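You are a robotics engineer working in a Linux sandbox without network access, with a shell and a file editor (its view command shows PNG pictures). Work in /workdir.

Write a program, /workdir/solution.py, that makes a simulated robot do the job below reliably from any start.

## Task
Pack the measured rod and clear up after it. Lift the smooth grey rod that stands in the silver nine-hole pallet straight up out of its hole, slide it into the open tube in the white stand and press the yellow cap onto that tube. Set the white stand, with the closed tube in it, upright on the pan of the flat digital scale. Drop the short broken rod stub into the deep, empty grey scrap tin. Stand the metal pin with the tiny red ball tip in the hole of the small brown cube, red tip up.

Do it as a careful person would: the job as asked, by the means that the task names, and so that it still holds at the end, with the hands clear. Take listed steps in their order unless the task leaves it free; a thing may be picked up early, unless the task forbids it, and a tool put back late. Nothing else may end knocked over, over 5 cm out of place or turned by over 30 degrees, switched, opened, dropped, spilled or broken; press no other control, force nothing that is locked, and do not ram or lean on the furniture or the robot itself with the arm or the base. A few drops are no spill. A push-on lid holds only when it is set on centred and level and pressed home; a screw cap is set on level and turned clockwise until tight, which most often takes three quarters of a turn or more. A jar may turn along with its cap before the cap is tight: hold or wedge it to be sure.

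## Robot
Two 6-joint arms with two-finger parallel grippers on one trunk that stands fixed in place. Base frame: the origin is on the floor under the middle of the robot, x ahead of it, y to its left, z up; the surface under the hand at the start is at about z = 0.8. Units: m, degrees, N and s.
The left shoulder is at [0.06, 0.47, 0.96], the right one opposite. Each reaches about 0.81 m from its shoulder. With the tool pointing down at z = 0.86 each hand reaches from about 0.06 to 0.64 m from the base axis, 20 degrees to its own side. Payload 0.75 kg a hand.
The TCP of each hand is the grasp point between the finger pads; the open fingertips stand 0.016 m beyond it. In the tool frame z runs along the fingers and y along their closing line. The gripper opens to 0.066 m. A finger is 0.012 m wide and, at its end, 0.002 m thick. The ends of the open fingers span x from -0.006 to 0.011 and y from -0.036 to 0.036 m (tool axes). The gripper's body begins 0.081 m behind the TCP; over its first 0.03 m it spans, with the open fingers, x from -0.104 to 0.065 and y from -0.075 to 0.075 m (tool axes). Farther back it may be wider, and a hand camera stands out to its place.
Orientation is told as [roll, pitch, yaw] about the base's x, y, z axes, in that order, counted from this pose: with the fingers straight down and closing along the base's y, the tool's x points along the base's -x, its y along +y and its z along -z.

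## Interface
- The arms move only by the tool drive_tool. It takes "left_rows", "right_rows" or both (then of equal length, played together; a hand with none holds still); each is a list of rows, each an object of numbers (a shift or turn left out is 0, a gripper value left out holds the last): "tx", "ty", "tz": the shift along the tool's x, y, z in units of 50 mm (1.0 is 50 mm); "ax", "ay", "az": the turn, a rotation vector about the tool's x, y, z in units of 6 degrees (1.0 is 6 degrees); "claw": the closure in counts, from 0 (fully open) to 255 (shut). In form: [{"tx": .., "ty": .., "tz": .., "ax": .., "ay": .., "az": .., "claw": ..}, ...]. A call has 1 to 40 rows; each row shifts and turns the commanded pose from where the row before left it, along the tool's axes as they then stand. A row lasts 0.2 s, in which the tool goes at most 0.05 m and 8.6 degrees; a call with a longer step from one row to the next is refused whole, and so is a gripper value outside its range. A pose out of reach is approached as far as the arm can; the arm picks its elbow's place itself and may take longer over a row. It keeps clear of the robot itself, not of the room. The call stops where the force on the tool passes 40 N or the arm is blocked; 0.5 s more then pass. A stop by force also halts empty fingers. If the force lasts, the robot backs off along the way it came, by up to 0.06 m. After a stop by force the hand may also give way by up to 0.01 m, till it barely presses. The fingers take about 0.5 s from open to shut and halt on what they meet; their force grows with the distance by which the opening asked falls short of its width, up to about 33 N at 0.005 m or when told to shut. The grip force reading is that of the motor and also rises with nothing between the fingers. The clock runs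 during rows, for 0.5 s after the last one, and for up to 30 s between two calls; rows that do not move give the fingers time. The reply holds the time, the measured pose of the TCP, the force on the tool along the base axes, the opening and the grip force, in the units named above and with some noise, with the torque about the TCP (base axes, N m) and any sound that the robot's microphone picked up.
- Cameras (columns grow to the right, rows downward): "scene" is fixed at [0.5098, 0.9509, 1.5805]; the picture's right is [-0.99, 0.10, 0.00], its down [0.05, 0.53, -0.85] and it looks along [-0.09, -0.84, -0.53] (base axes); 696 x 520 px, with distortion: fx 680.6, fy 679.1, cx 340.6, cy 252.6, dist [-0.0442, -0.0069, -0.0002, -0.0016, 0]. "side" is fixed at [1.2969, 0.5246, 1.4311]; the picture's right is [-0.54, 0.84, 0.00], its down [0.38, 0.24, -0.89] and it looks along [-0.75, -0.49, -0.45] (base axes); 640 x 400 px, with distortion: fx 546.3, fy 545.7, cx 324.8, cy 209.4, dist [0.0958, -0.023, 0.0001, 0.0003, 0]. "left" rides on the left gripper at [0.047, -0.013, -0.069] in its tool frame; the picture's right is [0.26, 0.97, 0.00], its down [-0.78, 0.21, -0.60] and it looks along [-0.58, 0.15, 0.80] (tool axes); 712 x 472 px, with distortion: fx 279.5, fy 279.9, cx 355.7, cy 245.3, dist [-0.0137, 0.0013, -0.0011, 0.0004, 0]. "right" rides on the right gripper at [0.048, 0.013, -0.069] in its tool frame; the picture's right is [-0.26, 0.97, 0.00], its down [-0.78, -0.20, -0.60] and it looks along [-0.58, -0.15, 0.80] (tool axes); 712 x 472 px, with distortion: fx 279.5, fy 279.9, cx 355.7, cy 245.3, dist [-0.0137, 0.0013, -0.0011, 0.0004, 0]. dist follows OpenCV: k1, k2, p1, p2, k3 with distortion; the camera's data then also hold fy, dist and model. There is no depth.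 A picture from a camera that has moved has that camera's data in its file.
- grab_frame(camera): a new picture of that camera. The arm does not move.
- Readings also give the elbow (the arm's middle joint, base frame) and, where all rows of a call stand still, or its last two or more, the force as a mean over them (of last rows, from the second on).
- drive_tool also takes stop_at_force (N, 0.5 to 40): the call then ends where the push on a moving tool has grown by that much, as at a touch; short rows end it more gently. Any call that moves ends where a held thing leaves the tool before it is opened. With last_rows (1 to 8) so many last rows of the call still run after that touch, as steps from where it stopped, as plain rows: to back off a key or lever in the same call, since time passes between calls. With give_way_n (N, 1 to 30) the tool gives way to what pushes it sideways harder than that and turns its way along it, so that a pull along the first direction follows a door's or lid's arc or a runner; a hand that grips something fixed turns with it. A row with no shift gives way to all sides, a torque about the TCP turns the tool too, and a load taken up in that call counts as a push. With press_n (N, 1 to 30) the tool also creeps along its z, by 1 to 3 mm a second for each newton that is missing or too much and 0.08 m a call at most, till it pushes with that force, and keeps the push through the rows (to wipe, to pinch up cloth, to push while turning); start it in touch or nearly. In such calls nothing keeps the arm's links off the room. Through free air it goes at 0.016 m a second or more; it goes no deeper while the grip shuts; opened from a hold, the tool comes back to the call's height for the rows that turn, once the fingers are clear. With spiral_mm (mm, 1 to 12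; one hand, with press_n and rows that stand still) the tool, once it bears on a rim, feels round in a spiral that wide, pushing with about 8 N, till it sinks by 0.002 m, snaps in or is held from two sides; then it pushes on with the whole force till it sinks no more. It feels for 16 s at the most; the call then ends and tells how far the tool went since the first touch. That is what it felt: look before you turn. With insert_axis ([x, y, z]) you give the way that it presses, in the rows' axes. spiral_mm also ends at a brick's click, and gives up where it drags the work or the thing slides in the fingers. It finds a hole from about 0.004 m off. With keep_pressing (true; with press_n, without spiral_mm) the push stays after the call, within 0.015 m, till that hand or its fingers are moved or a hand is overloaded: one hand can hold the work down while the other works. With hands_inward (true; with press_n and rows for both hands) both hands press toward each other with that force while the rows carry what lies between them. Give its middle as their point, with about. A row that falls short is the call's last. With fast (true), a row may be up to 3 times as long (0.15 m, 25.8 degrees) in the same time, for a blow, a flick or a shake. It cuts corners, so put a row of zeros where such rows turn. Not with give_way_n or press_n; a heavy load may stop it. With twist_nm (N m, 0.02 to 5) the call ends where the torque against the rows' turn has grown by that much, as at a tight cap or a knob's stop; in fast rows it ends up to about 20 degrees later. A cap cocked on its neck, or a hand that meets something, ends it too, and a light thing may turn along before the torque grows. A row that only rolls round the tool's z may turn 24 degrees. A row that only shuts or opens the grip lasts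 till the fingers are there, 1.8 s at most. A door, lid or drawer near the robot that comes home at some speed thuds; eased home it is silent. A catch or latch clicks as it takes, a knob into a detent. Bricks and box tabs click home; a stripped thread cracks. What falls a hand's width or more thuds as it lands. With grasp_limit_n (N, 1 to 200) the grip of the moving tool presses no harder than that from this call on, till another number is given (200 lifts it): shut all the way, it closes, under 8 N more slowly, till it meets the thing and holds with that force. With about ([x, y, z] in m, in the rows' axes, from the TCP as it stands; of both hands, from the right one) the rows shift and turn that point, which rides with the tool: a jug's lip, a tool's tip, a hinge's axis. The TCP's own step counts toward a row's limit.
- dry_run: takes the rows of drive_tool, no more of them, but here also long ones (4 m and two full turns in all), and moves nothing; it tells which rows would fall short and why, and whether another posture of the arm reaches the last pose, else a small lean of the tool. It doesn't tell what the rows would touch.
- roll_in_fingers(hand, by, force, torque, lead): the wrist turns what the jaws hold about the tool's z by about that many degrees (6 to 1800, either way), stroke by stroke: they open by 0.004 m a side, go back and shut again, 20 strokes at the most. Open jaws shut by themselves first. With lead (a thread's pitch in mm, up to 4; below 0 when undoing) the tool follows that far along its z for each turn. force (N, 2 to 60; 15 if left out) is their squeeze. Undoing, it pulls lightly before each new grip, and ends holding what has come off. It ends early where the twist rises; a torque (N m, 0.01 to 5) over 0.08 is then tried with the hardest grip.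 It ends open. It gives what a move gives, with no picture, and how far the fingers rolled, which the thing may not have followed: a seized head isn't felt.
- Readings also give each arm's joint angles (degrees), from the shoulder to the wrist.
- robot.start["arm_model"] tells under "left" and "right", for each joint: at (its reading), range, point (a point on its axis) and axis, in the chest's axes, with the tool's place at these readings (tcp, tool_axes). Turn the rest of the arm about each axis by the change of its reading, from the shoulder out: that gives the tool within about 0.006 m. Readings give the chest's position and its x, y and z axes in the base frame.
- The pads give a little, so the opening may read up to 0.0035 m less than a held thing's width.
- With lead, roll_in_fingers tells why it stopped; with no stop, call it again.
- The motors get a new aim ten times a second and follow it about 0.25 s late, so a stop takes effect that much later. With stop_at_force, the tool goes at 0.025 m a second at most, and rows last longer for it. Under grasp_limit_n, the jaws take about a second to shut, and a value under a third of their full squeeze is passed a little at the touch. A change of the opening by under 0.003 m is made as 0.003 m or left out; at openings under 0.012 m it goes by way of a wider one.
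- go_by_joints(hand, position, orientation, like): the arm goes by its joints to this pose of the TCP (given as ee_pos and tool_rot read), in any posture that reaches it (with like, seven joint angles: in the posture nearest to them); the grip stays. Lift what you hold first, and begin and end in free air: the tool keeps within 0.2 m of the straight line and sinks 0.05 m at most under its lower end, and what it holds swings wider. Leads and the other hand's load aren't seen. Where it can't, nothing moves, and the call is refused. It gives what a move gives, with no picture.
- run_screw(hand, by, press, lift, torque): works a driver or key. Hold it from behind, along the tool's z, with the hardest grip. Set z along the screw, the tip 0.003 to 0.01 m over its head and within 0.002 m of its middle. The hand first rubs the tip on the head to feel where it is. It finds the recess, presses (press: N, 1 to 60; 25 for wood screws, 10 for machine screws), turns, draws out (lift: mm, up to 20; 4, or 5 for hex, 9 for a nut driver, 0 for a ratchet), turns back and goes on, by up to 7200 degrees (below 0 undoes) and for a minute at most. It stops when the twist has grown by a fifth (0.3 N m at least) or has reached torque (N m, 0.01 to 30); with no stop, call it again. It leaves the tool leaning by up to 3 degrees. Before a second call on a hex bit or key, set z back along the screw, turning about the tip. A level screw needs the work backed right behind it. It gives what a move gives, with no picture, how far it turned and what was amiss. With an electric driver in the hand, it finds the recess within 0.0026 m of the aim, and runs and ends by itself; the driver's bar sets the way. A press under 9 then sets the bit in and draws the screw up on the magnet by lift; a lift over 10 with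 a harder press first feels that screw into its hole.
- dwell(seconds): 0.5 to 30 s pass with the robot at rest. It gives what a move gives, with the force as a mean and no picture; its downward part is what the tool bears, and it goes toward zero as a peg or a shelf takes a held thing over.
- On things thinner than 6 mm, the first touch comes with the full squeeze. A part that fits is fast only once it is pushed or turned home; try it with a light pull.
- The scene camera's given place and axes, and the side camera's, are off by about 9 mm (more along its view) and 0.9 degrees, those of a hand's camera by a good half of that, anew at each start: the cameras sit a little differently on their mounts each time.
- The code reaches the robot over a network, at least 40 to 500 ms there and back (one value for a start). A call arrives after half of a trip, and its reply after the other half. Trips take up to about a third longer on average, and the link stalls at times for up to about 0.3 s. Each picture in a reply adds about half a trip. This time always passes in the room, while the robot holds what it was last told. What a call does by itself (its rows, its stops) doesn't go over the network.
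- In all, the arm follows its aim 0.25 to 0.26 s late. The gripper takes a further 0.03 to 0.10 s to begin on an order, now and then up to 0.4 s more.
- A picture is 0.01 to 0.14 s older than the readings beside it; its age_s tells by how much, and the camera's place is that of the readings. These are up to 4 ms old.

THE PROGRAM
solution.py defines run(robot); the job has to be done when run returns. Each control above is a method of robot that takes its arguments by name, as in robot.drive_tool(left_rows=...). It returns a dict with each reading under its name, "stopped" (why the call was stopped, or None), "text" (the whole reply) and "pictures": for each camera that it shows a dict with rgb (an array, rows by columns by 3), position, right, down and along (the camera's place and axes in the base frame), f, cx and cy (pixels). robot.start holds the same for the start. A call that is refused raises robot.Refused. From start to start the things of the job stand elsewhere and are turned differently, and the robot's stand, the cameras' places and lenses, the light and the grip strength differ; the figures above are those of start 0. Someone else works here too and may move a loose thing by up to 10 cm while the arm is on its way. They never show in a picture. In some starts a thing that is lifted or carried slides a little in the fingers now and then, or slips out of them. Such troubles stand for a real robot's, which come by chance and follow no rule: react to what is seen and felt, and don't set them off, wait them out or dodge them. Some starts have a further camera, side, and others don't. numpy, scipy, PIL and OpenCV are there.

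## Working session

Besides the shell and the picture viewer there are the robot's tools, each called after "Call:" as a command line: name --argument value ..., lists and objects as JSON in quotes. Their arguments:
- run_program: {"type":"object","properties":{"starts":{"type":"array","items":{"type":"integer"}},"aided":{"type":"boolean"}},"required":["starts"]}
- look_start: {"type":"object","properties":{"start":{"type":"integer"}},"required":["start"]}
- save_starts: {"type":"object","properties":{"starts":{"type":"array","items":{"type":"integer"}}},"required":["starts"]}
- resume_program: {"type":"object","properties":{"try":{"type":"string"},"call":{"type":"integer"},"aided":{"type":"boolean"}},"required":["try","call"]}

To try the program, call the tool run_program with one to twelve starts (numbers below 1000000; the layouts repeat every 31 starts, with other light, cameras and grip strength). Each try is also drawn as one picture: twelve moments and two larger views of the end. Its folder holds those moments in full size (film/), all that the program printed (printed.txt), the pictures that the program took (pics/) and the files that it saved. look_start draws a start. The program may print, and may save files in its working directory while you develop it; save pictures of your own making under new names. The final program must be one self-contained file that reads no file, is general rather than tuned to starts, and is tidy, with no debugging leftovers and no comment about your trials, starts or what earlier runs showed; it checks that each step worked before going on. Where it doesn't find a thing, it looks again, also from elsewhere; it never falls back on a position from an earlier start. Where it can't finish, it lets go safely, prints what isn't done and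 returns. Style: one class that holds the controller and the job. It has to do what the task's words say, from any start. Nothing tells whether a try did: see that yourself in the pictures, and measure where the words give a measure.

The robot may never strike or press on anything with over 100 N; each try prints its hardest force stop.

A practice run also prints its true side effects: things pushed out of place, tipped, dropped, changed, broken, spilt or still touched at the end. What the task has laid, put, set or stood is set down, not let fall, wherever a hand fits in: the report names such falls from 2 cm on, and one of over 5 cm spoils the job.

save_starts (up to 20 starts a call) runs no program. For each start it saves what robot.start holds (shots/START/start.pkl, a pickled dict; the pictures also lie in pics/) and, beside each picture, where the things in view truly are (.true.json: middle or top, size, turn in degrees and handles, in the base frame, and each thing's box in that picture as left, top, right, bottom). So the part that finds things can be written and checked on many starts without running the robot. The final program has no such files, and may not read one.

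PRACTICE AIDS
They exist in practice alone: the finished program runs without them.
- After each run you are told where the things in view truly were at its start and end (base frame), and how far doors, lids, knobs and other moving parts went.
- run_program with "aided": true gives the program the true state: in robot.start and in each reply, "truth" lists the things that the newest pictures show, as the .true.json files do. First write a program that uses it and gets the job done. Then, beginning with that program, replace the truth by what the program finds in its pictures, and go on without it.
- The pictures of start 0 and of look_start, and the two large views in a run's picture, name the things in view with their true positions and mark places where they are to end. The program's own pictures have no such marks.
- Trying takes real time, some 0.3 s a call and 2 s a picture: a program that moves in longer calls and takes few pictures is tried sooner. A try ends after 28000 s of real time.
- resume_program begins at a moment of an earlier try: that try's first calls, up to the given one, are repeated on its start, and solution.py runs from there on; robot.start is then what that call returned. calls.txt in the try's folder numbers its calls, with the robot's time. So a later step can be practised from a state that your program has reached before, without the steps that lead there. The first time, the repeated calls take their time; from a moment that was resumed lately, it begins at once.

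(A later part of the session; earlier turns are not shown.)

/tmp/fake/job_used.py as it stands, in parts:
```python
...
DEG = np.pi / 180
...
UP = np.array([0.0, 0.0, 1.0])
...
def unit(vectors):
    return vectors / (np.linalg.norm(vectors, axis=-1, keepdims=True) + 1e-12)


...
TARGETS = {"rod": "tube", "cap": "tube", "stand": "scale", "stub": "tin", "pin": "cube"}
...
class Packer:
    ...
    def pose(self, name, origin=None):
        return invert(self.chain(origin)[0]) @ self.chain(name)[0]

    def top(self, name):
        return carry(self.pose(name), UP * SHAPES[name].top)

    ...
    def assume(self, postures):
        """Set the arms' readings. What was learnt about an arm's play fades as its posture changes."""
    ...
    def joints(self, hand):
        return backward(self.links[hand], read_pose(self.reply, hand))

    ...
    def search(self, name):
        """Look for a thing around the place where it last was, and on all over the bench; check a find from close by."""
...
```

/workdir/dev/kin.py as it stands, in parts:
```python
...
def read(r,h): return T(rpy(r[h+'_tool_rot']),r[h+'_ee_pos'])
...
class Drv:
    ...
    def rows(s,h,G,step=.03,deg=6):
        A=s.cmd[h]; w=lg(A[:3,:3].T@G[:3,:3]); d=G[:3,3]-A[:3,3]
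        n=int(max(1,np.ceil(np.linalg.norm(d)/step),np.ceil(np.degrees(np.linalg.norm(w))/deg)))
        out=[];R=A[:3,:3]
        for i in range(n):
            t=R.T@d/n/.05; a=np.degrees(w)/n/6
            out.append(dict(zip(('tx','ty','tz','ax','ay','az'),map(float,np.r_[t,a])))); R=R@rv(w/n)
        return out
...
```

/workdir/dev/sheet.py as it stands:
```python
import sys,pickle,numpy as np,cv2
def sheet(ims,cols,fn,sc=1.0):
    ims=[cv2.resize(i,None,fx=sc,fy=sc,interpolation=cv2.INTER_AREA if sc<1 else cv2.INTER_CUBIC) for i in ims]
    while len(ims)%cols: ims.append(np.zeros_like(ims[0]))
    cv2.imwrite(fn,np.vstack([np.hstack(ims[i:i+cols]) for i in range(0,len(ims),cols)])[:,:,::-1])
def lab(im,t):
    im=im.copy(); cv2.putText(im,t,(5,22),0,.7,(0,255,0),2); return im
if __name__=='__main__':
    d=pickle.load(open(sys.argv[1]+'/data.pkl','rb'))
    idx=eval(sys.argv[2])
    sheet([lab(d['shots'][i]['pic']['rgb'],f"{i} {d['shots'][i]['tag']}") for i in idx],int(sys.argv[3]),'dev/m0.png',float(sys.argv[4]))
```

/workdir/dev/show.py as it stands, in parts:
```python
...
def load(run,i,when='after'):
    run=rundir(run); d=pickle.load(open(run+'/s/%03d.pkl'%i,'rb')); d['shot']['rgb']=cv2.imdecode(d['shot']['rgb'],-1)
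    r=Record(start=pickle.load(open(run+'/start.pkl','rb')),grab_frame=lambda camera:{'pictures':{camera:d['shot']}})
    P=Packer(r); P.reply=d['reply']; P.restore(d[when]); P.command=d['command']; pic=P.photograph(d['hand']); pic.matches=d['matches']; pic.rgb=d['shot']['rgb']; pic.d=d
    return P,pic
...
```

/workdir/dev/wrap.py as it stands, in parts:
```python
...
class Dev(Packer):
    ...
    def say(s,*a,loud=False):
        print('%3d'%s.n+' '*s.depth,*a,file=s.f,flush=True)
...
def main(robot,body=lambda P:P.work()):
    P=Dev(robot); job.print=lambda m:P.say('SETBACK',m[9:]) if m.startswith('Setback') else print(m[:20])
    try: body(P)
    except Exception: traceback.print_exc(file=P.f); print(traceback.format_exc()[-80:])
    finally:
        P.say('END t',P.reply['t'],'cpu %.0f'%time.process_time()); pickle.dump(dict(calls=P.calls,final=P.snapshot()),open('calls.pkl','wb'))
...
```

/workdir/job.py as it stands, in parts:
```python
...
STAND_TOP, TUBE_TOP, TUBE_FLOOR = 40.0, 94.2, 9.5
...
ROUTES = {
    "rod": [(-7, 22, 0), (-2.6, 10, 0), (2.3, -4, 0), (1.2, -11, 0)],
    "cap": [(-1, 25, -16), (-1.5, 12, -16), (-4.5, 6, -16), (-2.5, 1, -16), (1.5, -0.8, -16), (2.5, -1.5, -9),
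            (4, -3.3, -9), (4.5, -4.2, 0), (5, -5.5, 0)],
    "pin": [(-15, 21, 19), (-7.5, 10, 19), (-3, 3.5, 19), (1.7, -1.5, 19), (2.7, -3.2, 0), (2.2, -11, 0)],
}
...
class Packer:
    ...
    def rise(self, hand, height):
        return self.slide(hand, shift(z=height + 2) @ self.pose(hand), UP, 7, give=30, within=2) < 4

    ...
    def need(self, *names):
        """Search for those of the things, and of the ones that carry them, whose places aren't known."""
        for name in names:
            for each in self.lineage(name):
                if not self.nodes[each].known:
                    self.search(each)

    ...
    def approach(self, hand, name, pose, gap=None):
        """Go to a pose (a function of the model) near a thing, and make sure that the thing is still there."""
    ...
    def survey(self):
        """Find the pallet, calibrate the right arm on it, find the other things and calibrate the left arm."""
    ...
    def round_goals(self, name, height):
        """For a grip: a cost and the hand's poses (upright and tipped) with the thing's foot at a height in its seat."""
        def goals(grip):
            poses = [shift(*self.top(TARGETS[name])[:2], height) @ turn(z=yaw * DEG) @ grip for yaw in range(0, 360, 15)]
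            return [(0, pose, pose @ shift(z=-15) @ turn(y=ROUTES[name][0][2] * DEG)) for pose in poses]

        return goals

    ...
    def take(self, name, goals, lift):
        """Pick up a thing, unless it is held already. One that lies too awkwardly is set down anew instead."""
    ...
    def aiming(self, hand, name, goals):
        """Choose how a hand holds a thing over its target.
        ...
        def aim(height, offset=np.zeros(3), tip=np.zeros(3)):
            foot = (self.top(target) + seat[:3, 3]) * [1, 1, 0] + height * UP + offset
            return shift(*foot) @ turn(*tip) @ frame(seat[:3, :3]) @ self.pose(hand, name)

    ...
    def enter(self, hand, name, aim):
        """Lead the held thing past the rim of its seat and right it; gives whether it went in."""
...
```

```bash
cd /workdir/dev; W=150 ./lg 28_69 62 104; W=150 ./lg 28_52 68 95
```

```text
62 . r 18 [533.0 -134.0 195.6] lag [-0.9 1.1 -0.5] gap 8.9 Fz 5 
63 PIC 23 r scale 1.00 rod 0.69 stand 1.00 tube 0.98 | rod in hand [53.4 0.0 68.0] ax [39.5 0.0]
63 < confirm True
64 . r 18 [598.2 -91.4 211.1] lag [0.3 -1.5 12.0] gap 8.9 Fz -4 
64 > enter right rod
64 > steer right 1.5
65 . r 1 [594.1 -94.7 195.1] lag [-3.2 0.2 28.6] gap 8.9 Fz 2 miss [-1.4 -0.0 7.6] rot [0.1 -0.3 -0.1] 
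66 . r 1 [592.2 -95.7 202.5] lag [-4.2 -0.8 27.8] gap 8.9 Fz -1 miss [-0.2 -0.1 0.2] rot [-0.1 0.2 -0.0] 
66 > slide right 3 10 1.5
67 . r 1 [591.7 -94.8 202.2] lag [-0.2 0.5 2.7] gap 8.9 Fz -2 miss [4.1 -0.7 -11.5] rot [-0.2 0.2 0.1] 
68 . r 2 [592.0 -94.1 202.6] lag [0.5 -0.0 -0.5] gap 8.9 Fz 2 miss [3.1 -1.4 -11.9] rot [-0.1 0.5 0.1] 
69 . r 2 [592.7 -93.4 201.5] lag [0.6 -1.2 -2.5] gap 8.9 Fz 6 miss [1.6 -1.6 -10.9] rot [-0.1 0.8 0.2] 
70 . r 2 [592.6 -93.8 197.4] lag [1.2 -1.6 -1.6] gap 8.9 Fz 6 miss [2.3 -1.3 -6.7] rot [-0.1 0.6 0.2] 
71 . r 2 [593.8 -94.4 195.5] lag [1.2 -1.0 -2.6] gap 8.9 Fz 5 miss [1.5 -0.1 -4.8] rot [-0.1 0.7 0.2] 
72 . r 2 [594.6 -93.8 190.9] lag [1.2 -1.2 -0.8] gap 8.9 Fz 5 miss [0.6 -0.2 -0.2] rot [-0.1 0.6 0.2] 
72 < slide 0.4 
73 PIC 24 r scale 1.00 stand 0.98 tube 0.97 rod 0.79 | rod in hand [53.3 0.0 68.1] ax [39.3 0.0]
73 > slide right 1.5 5 0.7
74 . r 1 [594.7 -94.1 187.5] lag [1.6 -0.5 0.7] gap 8.9 Fz 1 miss [5.6 0.2 -10.9] rot [0.0 0.5 0.2] 
75 . r 1 [595.0 -94.0 185.1] lag [2.4 0.2 2.0] gap 8.9 Fz -2 miss [5.6 0.4 -8.4] rot [0.0 0.3 0.2] 
76 . r 2 [597.0 -92.7 183.9] lag [1.8 0.0 2.2] gap 8.9 Fz -5 miss [3.1 0.3 -7.3] rot [0.0 0.4 0.2] 
77 . r 1 [597.2 -92.5 182.3] lag [2.2 0.3 2.5] gap 8.9 Fz -3 miss [3.0 0.3 -5.7] rot [-0.0 0.3 0.1] 
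78 . r 1 [598.1 -92.0 180.7] lag [2.1 0.5 2.9] gap 8.9 Fz -5 miss [1.9 0.3 -4.1] rot [-0.0 0.3 0.1] 
79 . r 1 [599.1 -91.4 180.6] lag [1.6 0.4 1.6] gap 8.9 Fz -4 miss [0.6 0.3 -4.0] rot [0.0 0.4 0.2] 
80 . r 1 [599.8 -91.0 180.5] lag [0.9 0.2 0.2] gap 8.9 Fz 1 miss [-0.5 0.3 -3.9] rot [-0.0 0.6 0.1] 
81 . r 1 [600.7 -90.7 180.8] lag [-0.4 -0.1 -1.7] gap 8.9 Fz 6 miss [-1.9 0.6 -4.1] rot [-0.1 0.9 0.1] 
82 . r 2 [601.5 -90.3 180.0] lag [-2.3 -0.9 -2.9] gap 8.9 Fz 8 miss [-3.2 0.8 -3.3] rot [-0.3 1.2 0.2] 
83 . r 2 [601.3 -90.3 179.8] lag [-3.8 -1.4 -4.9] gap 8.9 Fz 11 miss [-3.8 0.6 -3.2] rot [-0.3 1.7 0.1] 
84 . r 2 [600.3 -90.9 179.9] lag [-4.6 -1.7 -7.2] gap 8.9 Fz 12 miss [-3.0 0.4 -3.3] rot [-0.3 1.9 0.1] 
85 . r 2 [599.0 -91.8 179.7] lag [-4.7 -1.4 -9.1] gap 8.9 Fz 13 miss [-1.8 0.5 -3.2] rot [-0.4 2.2 0.1] 
86 . r 2 [598.3 -92.2 179.4] lag [-4.9 -1.3 -10.7] gap 8.9 Fz 14 miss [-1.2 0.5 -2.9] rot [-0.4 2.3 0.1] 
86 < slide 2.3 
86 > slide right 1.5 5 0.7
87 . r 1 [597.1 -91.8 178.3] lag [-3.8 -1.8 -14.9] gap 8.8 Fz 13 miss [-0.9 -0.4 -8.8] rot [-0.2 2.4 0.5] 
88 . r 1 [596.6 -92.3 177.1] lag [-3.5 -1.7 -15.2] gap 8.8 Fz 14 miss [0.0 -0.4 -7.6] rot [-0.2 2.3 0.4] 
89 . r 1 [596.7 -92.5 176.1] lag [-3.3 -1.6 -15.7] gap 8.8 Fz 14 miss [0.1 -0.3 -6.6] rot [-0.1 2.3 0.4] 
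90 . r 1 [596.9 -92.4 175.9] lag [-3.3 -1.8 -17.0] gap 8.8 Fz 16 miss [-0.2 -0.3 -6.4] rot [-0.2 2.4 0.3] 
91 . r 1 [597.2 -92.1 176.1] lag [-3.5 -2.2 -18.6] gap 8.8 Fz 15 miss [-0.9 -0.4 -6.6] rot [-0.2 2.6 0.3] 
92 . r 1 [597.3 -92.3 176.1] lag [-3.9 -2.5 -20.1] gap 9.0 Fz 16 miss [-1.2 -0.1 -6.6] rot [-0.4 2.8 0.2] 
93 . r 1 [597.1 -92.4 176.0] lag [-4.2 -2.7 -21.4] gap 9.0 Fz 16 miss [-1.1 0.0 -6.5] rot [-0.5 2.8 0.2] 
93 < slide 6.5 
94 PIC 25 r scale 0.98 stand 1.00 tube 0.90 rod 0.82 | rod in hand [46.5 0.0 70.5] ax [34.4 0.0]
94 > slide right 7
95 . r 1 [593.0 -95.3 160.2] lag [1.1 0.4 10.7] gap 9.0 Fz -7 miss [4.8 0.1 41.6] rot [0.4 -2.5 -0.1] 
96 . r 4 [595.5 -93.7 171.9] lag [0.8 0.2 6.0] gap 9.0 Fz -5 miss [1.8 0.1 29.8] rot [0.3 -2.0 -0.0] 
97 . r 4 [595.9 -93.2 177.7] lag [1.2 0.4 7.2] gap 9.0 Fz -5 miss [1.2 -0.1 24.0] rot [0.3 -2.1 0.0] 
98 . r 4 [596.9 -92.7 186.0] lag [0.8 0.2 6.0] gap 9.0 Fz -7 miss [0.1 0.0 15.8] rot [0.4 -2.0 0.1] 
99 . r 4 [597.2 -92.3 192.7] lag [0.6 -0.1 6.3] gap 9.0 Fz -6 miss [-0.4 -0.2 9.0] rot [0.4 -2.0 0.0] 
100 . r 4 [597.4 -92.0 199.7] lag [0.2 -0.5 6.3] gap 9.0 Fz -2 miss [-0.7 -0.3 2.0] rot [0.4 -2.0 0.1] 
101 . r 1 [597.1 -92.1 199.5] lag [0.3 -0.8 8.1] gap 9.0 Fz -7 miss [-0.4 -0.4 2.2] rot [0.5 -2.2 0.0] 
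102 . r 1 [596.7 -92.2 199.4] lag [0.6 -0.9 10.0] gap 9.0 Fz -8 miss [0.0 -0.5 2.3] rot [0.5 -2.3 0.0] 
103 . r 1 [596.9 -91.8 200.8] lag [0.6 -1.6 10.5] gap 9.0 Fz -4 miss [-0.4 -0.7 0.9] rot [0.5 -2.2 0.1] 
103 < slide 0.9 
104 PIC 26 r scale 1.00 stand 0.98 tube 0.89 rod 0.85 | rod in hand [46.3 -0.0 70.4] ax [34.2 0.1]
104 < enter False 
104 JOINTS enter rod [ 33 38 53 10 50 -17]
104 > enter right rod
104 > steer right 1.5
68 PIC 23 r scale 1.00 stand 1.00 tube 0.82 rod 0.86 | rod in hand [34.5 -0.1 81.9] ax [23.8 0.1]
68 > slide right 1.5 5 0.7
69 . r 1 [543.2 -243.8 192.3] lag [1.2 -0.9 -3.6] gap 9.0 Fz -1 miss [5.4 -3.4 -13.2] rot [0.1 -0.7 -0.1] 
70 . r 1 [543.9 -244.2 188.6] lag [1.9 -0.2 -1.0] gap 9.0 Fz -4 miss [5.4 -2.6 -9.5] rot [-0.0 -0.9 -0.1] 
71 . r 2 [544.5 -243.9 186.0] lag [3.2 -0.0 0.6] gap 9.0 Fz -6 miss [5.1 -2.6 -6.9] rot [-0.1 -1.1 -0.1] 
72 . r 2 [546.4 -243.9 184.9] lag [3.5 0.3 0.8] gap 9.0 Fz -6 miss [3.5 -1.7 -5.8] rot [-0.1 -1.1 -0.0] 
73 . r 1 [547.5 -244.4 183.5] lag [3.8 1.0 1.1] gap 9.0 Fz -5 miss [3.0 -0.7 -4.4] rot [-0.2 -1.2 -0.0] 
74 . r 1 [548.4 -244.0 183.0] lag [4.1 1.2 0.4] gap 9.0 Fz -5 miss [1.8 -0.5 -4.0] rot [-0.2 -1.1 -0.1] 
75 . r 1 [549.5 -243.4 183.0] lag [3.7 0.9 -1.0] gap 9.0 Fz -3 miss [0.4 -0.6 -3.9] rot [-0.1 -1.0 -0.1] 
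76 . r 1 [550.6 -242.7 183.0] lag [2.7 0.1 -2.5] gap 9.0 Fz -1 miss [-1.3 -0.8 -3.9] rot [0.1 -0.8 -0.1] 
77 . r 1 [551.3 -242.4 183.1] lag [1.4 -0.9 -4.3] gap 9.0 Fz 4 miss [-2.6 -0.6 -4.0] rot [0.2 -0.5 -0.1] 
78 . r 2 [552.8 -241.9 182.5] lag [-1.2 -2.3 -5.7] gap 9.0 Fz 11 miss [-4.8 -0.3 -3.4] rot [0.4 -0.1 0.0] 
79 . r 2 [551.8 -242.6 182.5] lag [-2.5 -3.0 -7.9] gap 9.0 Fz 13 miss [-4.3 0.1 -3.4] rot [0.5 0.3 0.1] 
80 . r 2 [550.2 -243.4 182.5] lag [-2.8 -3.2 -10.0] gap 9.0 Fz 14 miss [-3.0 0.0 -3.4] rot [0.6 0.6 -0.1] 
81 . r 2 [548.6 -244.4 182.4] lag [-2.6 -3.0 -11.9] gap 9.0 Fz 14 miss [-1.4 0.2 -3.3] rot [0.7 0.8 -0.1] 
82 . r 1 [548.6 -244.4 182.2] lag [-3.4 -3.3 -13.7] gap 9.0 Fz 15 miss [-1.8 0.2 -3.2] rot [0.8 1.0 -0.1] 
82 < slide 2.6 
82 > slide right 1.5 5 0.7
83 . r 1 [549.3 -244.4 181.8] lag [-4.4 -3.0 -19.2] gap 9.0 Fz 18 miss [-3.5 0.8 -9.9] rot [0.9 1.5 -0.4] 
84 . r 2 [548.3 -245.0 181.9] lag [-5.1 -3.0 -20.7] gap 9.0 Fz 18 miss [-2.5 0.9 -9.9] rot [0.9 1.6 -0.5] 
85 . r 1 [547.1 -245.7 181.6] lag [-5.2 -2.5 -21.9] gap 9.0 Fz 20 miss [-1.2 0.8 -9.7] rot [1.0 1.6 -0.5] 
86 . r 1 [546.9 -245.8 181.4] lag [-5.6 -2.4 -23.2] gap 9.0 Fz 21 miss [-1.1 0.7 -9.5] rot [1.1 1.7 -0.5] 
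86 < slide 9.5 
87 PIC 24 r scale 1.00 stand 0.95 tube 0.78 rod 0.90 | rod in hand [29.2 -0.1 83.8] ax [19.9 0.1]
87 > slide right 7
88 . r 1 [543.7 -246.1 180.6] lag [-2.1 -0.8 -9.4] gap 9.0 Fz 6 miss [2.0 -0.4 25.8] rot [-0.4 -0.5 0.1] 
89 . r 4 [540.6 -246.8 181.3] lag [2.2 0.2 -3.0] gap 9.0 Fz -5 miss [5.1 -1.3 25.1] rot [-0.8 -1.8 0.2] 
90 . r 4 [542.9 -245.7 184.8] lag [2.9 -0.3 0.6] gap 9.0 Fz -8 miss [2.7 -1.2 21.6] rot [-1.0 -2.3 0.2] 
91 . r 4 [544.6 -244.7 190.8] lag [2.9 -1.2 1.6] gap 9.0 Fz -7 miss [0.7 -1.3 15.6] rot [-0.9 -2.3 0.3] 
92 . r 4 [545.7 -245.5 198.1] lag [2.5 -1.0 1.3] gap 9.0 Fz -8 miss [0.0 -0.1 8.3] rot [-0.9 -2.3 0.2] 
93 . r 4 [546.2 -246.0 202.4] lag [2.1 -0.5 3.7] gap 9.0 Fz -9 miss [-0.1 0.6 4.0] rot [-1.1 -2.6 0.2] 
94 . r 2 [546.5 -246.0 205.6] lag [1.6 -0.2 3.7] gap 9.0 Fz -7 miss [-0.4 0.8 0.8] rot [-1.1 -2.6 0.2] 
94 < slide 0.8 
95 PIC 25 r scale 0.98 stand 1.00 tube 0.71 rod 0.77 | rod in hand [26.0 -0.1 85.1] ax [17.6 0.0]
95 < enter False 
95 JOINTS enter rod [28 22 73 -9 64 32]
95 > enter right rod
95 > steer right 1.5
```

```bash
cd /workdir/dev; cat > ent2.py <<'EOF'
"offset from the route line by step: ent2.py name runs..."
from show import *
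import re,os
name=sys.argv[1]; tgt=TARGETS[name]; rows=[]
for r in sys.argv[2:]:
  for d in sorted(glob.glob('/workdir/runs/%s_*'%r)):
    if not os.path.exists(d+'/calls.pkl'): continue
    route=np.array(eval(re.search(r'ROUTES = (\{.*?\n\})',open(d+'/job_used.py').read(),re.S).group(1))[name])
    run='%d_%s'%(int(r),d.split('start')[1]); L=open(d+'/log.txt').read().split('\n'); C={n:x for n,k,a,x in pickle.load(open(d+'/calls.pkl','rb'))['calls']}
    for i,l in enumerate(L):
        if re.search(r'> enter \w+ '+name,l):
            hand=l.split()[3]; pics=[]; ok=None
            for m in L[i+1:]:
                if ' PIC ' in m: pics.append((int(m.split()[0]),int(m.split()[2])))
                if '< enter' in m or 'SETBACK' in m: ok='True' in m; break
            if len(pics)<2: continue
            P,_=load(run,pics[0][1]); way=unit((P.pose(name)-P.pose(hand+' camera'))[:3,3]*[1,1,0]); B=np.array([way,np.cross(UP,way),UP]); T=[]
            for n in range(pics[0][0]-1,pics[1][0]):
                if n not in C: continue
                P.reply=C[n]; P.assume({hand:P.joints(hand)}); t=B@(P.pose(name)[:3,3]-P.top(tgt))
                if t[2]<0.5: break
                T.append([t[0]-np.interp(-t[2],-route[:,1],route[:,0]),t[1],t[2]])
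            rows.append(T)
            if os.environ.get('ALL'): print(run,'+' if ok else '-','rel %3.0f'%((np.arctan2(way[1],way[0])-P.joints(hand)[0])/DEG),' '.join('(%.1f %.1f %.1f)'%tuple(t) for t in T))
for k in range(14):
    A=np.array([T[k] for T in rows if len(T)>k])
    if len(A)>2: print(k,len(A),A.mean(0).round(2),A.std(0).round(2))
EOF
ALL=1 ./py ent2.py rod 024 028
```

```text
24_40 + rel  -3 (-2.2 0.7 9.1) (0.5 0.2 9.6) (1.2 0.2 9.2) (-1.8 0.3 5.0) (-2.3 -0.2 3.5) (-1.6 -0.3 2.6) (0.4 -0.2 1.7) (0.1 -0.1 0.5)
24_41 + rel   6 (-2.2 1.5 9.8) (-0.8 1.2 8.7) (-1.0 1.2 6.7) (-1.9 1.2 4.1)
24_42 + rel  -2 (-1.0 1.4 9.5) (0.1 1.1 9.4) (0.3 0.9 7.7) (1.9 0.8 7.8) (2.9 0.4 7.1) (-1.1 -0.1 2.1) (-0.8 -0.1 1.9)
24_43 + rel   8 (-0.4 0.8 10.0) (-0.1 0.6 8.5) (0.7 0.6 7.4) (-0.2 0.4 5.1) (-0.1 0.1 3.0) (-0.6 -0.1 1.8)
24_44 - rel -32 (-0.3 0.3 10.3) (-0.7 0.4 7.8) (-1.4 0.6 6.1) (-1.9 -0.5 4.0) (-2.1 -1.1 1.1)
24_44 + rel -33 (-1.0 -0.5 8.9) (-1.2 -1.7 6.4) (-2.7 -2.0 2.8)
24_45 + rel   2 (0.2 -1.4 11.1) (-0.9 -1.1 7.9) (-1.3 -0.8 5.7) (-1.6 0.4 3.7) (-3.0 0.6 0.6) (-0.0 0.4 0.6) (0.8 0.4 0.6)
24_46 + rel  -1 (-2.8 -0.9 7.7) (0.4 -1.2 8.2) (0.8 -1.1 7.7) (0.6 -0.1 6.5) (-0.0 -0.0 5.1) (-0.6 0.1 3.6) (-1.6 0.1 0.6)
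24_47 - rel -37 (-0.4 0.5 10.3) (-0.3 0.2 8.5) (-0.7 -0.7 6.5) (-2.2 -1.0 2.8) (-2.1 -1.0 2.4)
24_47 - rel -38 (0.5 -0.3 11.4) (1.0 -0.8 10.3) (0.4 -0.8 8.6) (0.2 -0.5 6.8) (-0.3 0.0 4.4) (-0.5 -0.1 3.9) (-0.9 -0.3 2.9)
24_47 + rel -39 (-2.7 -2.0 10.4) (-0.8 -1.6 8.1) (-3.4 -2.5 3.6) (-0.5 -1.0 3.1) (-0.8 -1.0 2.0)
24_48 + rel -50 (0.4 -0.2 10.7) (0.3 -0.0 9.0) (-0.1 -0.4 7.3) (0.1 -0.2 5.6) (-0.4 0.3 4.0) (-0.2 -0.3 2.8) (0.2 -0.1 1.8)
24_49 + rel   4 (-0.7 0.6 10.7) (0.3 0.4 9.7) (-0.5 0.6 7.2) (-1.0 0.7 5.6) (-1.7 0.7 3.0) (-2.7 0.8 0.6)
28_52 - rel -42 (-2.6 -1.3 9.7) (-1.7 -1.1 9.3) (-2.4 -1.7 5.6) (-3.1 -1.5 3.0) (-1.6 -1.0 1.9) (-1.1 -1.5 0.5)
28_52 - rel -43 (-0.3 -0.3 11.0) (-0.5 0.1 9.1) (-0.4 -0.3 7.0) (0.3 0.4 6.7) (1.0 -0.2 5.6) (0.5 0.0 3.9) (0.1 -0.3 2.0)
28_52 + rel -43 (-0.2 0.1 11.4) (0.1 -0.4 9.7) (-0.7 -0.5 8.5) (-0.9 -0.9 5.7) (-2.4 -1.4 2.8)
28_53 + rel  -4 (-2.7 0.2 7.9) (-0.1 0.5 8.2) (-0.0 0.6 6.9) (0.1 0.7 5.3) (-0.6 0.2 3.7) (-1.4 0.2 1.4)
28_54 + rel -40 (-0.1 0.0 9.5) (-1.1 -0.0 7.3) (-0.6 -0.3 5.6) (-0.2 0.3 5.3) (-0.1 -0.2 3.0) (-0.4 -0.3 1.7) (0.4 -0.5 0.9)
28_55 + rel   1 (0.1 -0.1 9.8) (2.9 -0.0 10.5) (2.1 -0.2 7.6) (-0.3 -0.4 3.6) (-0.4 -0.3 3.2) (0.6 -0.3 3.3) (1.4 -0.1 3.3)
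28_56 - rel -12 (-0.1 0.9 10.8) (0.3 1.0 9.5) (1.0 0.8 9.2) (-0.9 -1.0 6.1) (-1.2 -0.7 4.4) (-1.6 -0.9 3.4)
28_56 - rel -12 (-3.0 -0.6 8.1) (0.5 -0.3 9.1) (0.5 -0.3 8.2) (0.9 -0.2 7.1) (0.5 -0.3 6.6) (0.7 -0.3 5.7) (0.1 -0.3 3.3) (0.6 -0.1 2.5) (0.5 0.1 1.1)
28_56 + rel -12 (-2.4 0.8 8.0) (-1.2 0.6 5.9) (-1.9 0.7 3.4) (-1.9 0.2 2.1) (-0.9 -0.2 0.6)
28_57 - rel -33 (-0.3 -0.1 9.3) (-0.2 0.1 8.3) (-1.2 -0.9 5.1) (-2.5 -1.2 1.7)
28_57 - rel -34 (0.1 -0.1 11.4) (0.8 1.4 8.1) (1.3 0.7 6.7) (-2.6 -0.7 1.0) (-1.0 -0.6 2.1)
28_57 + rel -33 (-0.7 -0.2 10.7) (-0.7 0.6 9.0) (-1.2 0.3 5.4) (-2.0 -0.9 2.1) (-0.4 -0.6 2.1)
28_58 + rel -33 (-0.7 0.1 10.9) (-0.4 -0.0 8.8) (0.1 0.4 8.7) (1.3 -0.5 7.3) (0.4 -0.7 4.8) (-0.3 -0.4 3.8) (-0.1 -0.0 2.7) (0.1 0.5 0.8)
28_59 + rel -35 (-0.8 -0.3 10.3) (-0.5 -0.7 7.9) (-0.7 -0.3 6.5) (-1.2 -0.4 4.1) (-1.2 -0.5 3.1)
28_60 + rel  -1 (-0.9 -0.5 9.6) (-1.1 -0.7 6.9) (-0.7 -0.9 5.1) (0.3 -0.7 3.8) (0.2 -0.6 3.3) (0.2 0.1 2.4) (0.2 0.2 0.9)
28_61 + rel   7 (0.9 -0.1 10.1) (-0.5 -0.1 7.2) (0.1 -0.1 6.9) (-0.2 -0.2 5.6) (-1.1 0.0 2.3) (-1.1 -0.3 1.2)
28_62 + rel   6 (-0.0 -0.1 10.8) (-0.8 -0.3 8.3) (-1.0 -0.3 7.0) (-2.5 -0.2 3.7)
28_69 - rel   2 (-0.4 0.3 9.7) (-1.9 0.0 6.6) (-2.8 -0.1 4.2) (-0.6 -0.2 3.0) (-1.1 -0.2 1.4)
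28_69 - rel   1 (0.9 -0.8 15.8)
28_69 + rel   2 (0.5 0.2 9.6) (1.1 -0.3 8.1) (1.2 -0.3 8.0) (1.3 -0.4 7.8) (2.2 -0.5 6.9)
0 33 [-0.77 -0.05 10.12] [1.13 0.73 1.42]
1 32 [-0.23 -0.06  8.42] [0.92 0.76 1.08]
2 32 [-0.46 -0.22  6.63] [1.27 0.84 1.63]
3 31 [-0.75 -0.23  4.68] [1.27 0.63 1.82]
4 28 [-0.63 -0.32  3.36] [1.29 0.51 1.74]
5 18 [-0.62 -0.18  2.52] [0.86 0.47 1.37]
6 12 [ 0.   -0.1   1.87] [0.76 0.24 0.96]
7 3 [0.23 0.09 1.28] [0.23 0.3  0.86]
```

```bash
cd /workdir; cat > solution.py <<'EOF'
import sys; sys.path[:0]=['/workdir/dev']
from wrap import *
R={'A':[(-7,22,0),(-2.6,10,0),(2.3,-4,0),(1.2,-11,0)],'B':[(-2.3,22,0),(-0.8,10,0),(1.0,-4,0),(0.6,-11,0)]}
def body(P):
    P.survey(); P.need("rod","stand","tube"); goals=P.round_goals("rod",28); out=''
    order='ABBAABBA' if int(P.robot.start['right_ee_pos'][0]*1e4)%2 else 'BAABBAAB'
    for k in order:
        job.ROUTES['rod']=R[k]; P.say('ROUTE',k)
        try:
            hand=P.take('rod',goals,26); aim=P.aiming(hand,'rod',goals)
            P.approach(hand,'tube',lambda:aim(TUBE_TOP+36))
            ok=P.enter(hand,'rod',aim)
            if ok: P.rise(hand,22)
        except RuntimeError as e: P.say('SETBACK',e); ok=None
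        out+=k+{True:'+',False:'-',None:'?'}[ok]
    print(out)
def run(robot): main(robot,body)
EOF
```

```text
(no output)
```

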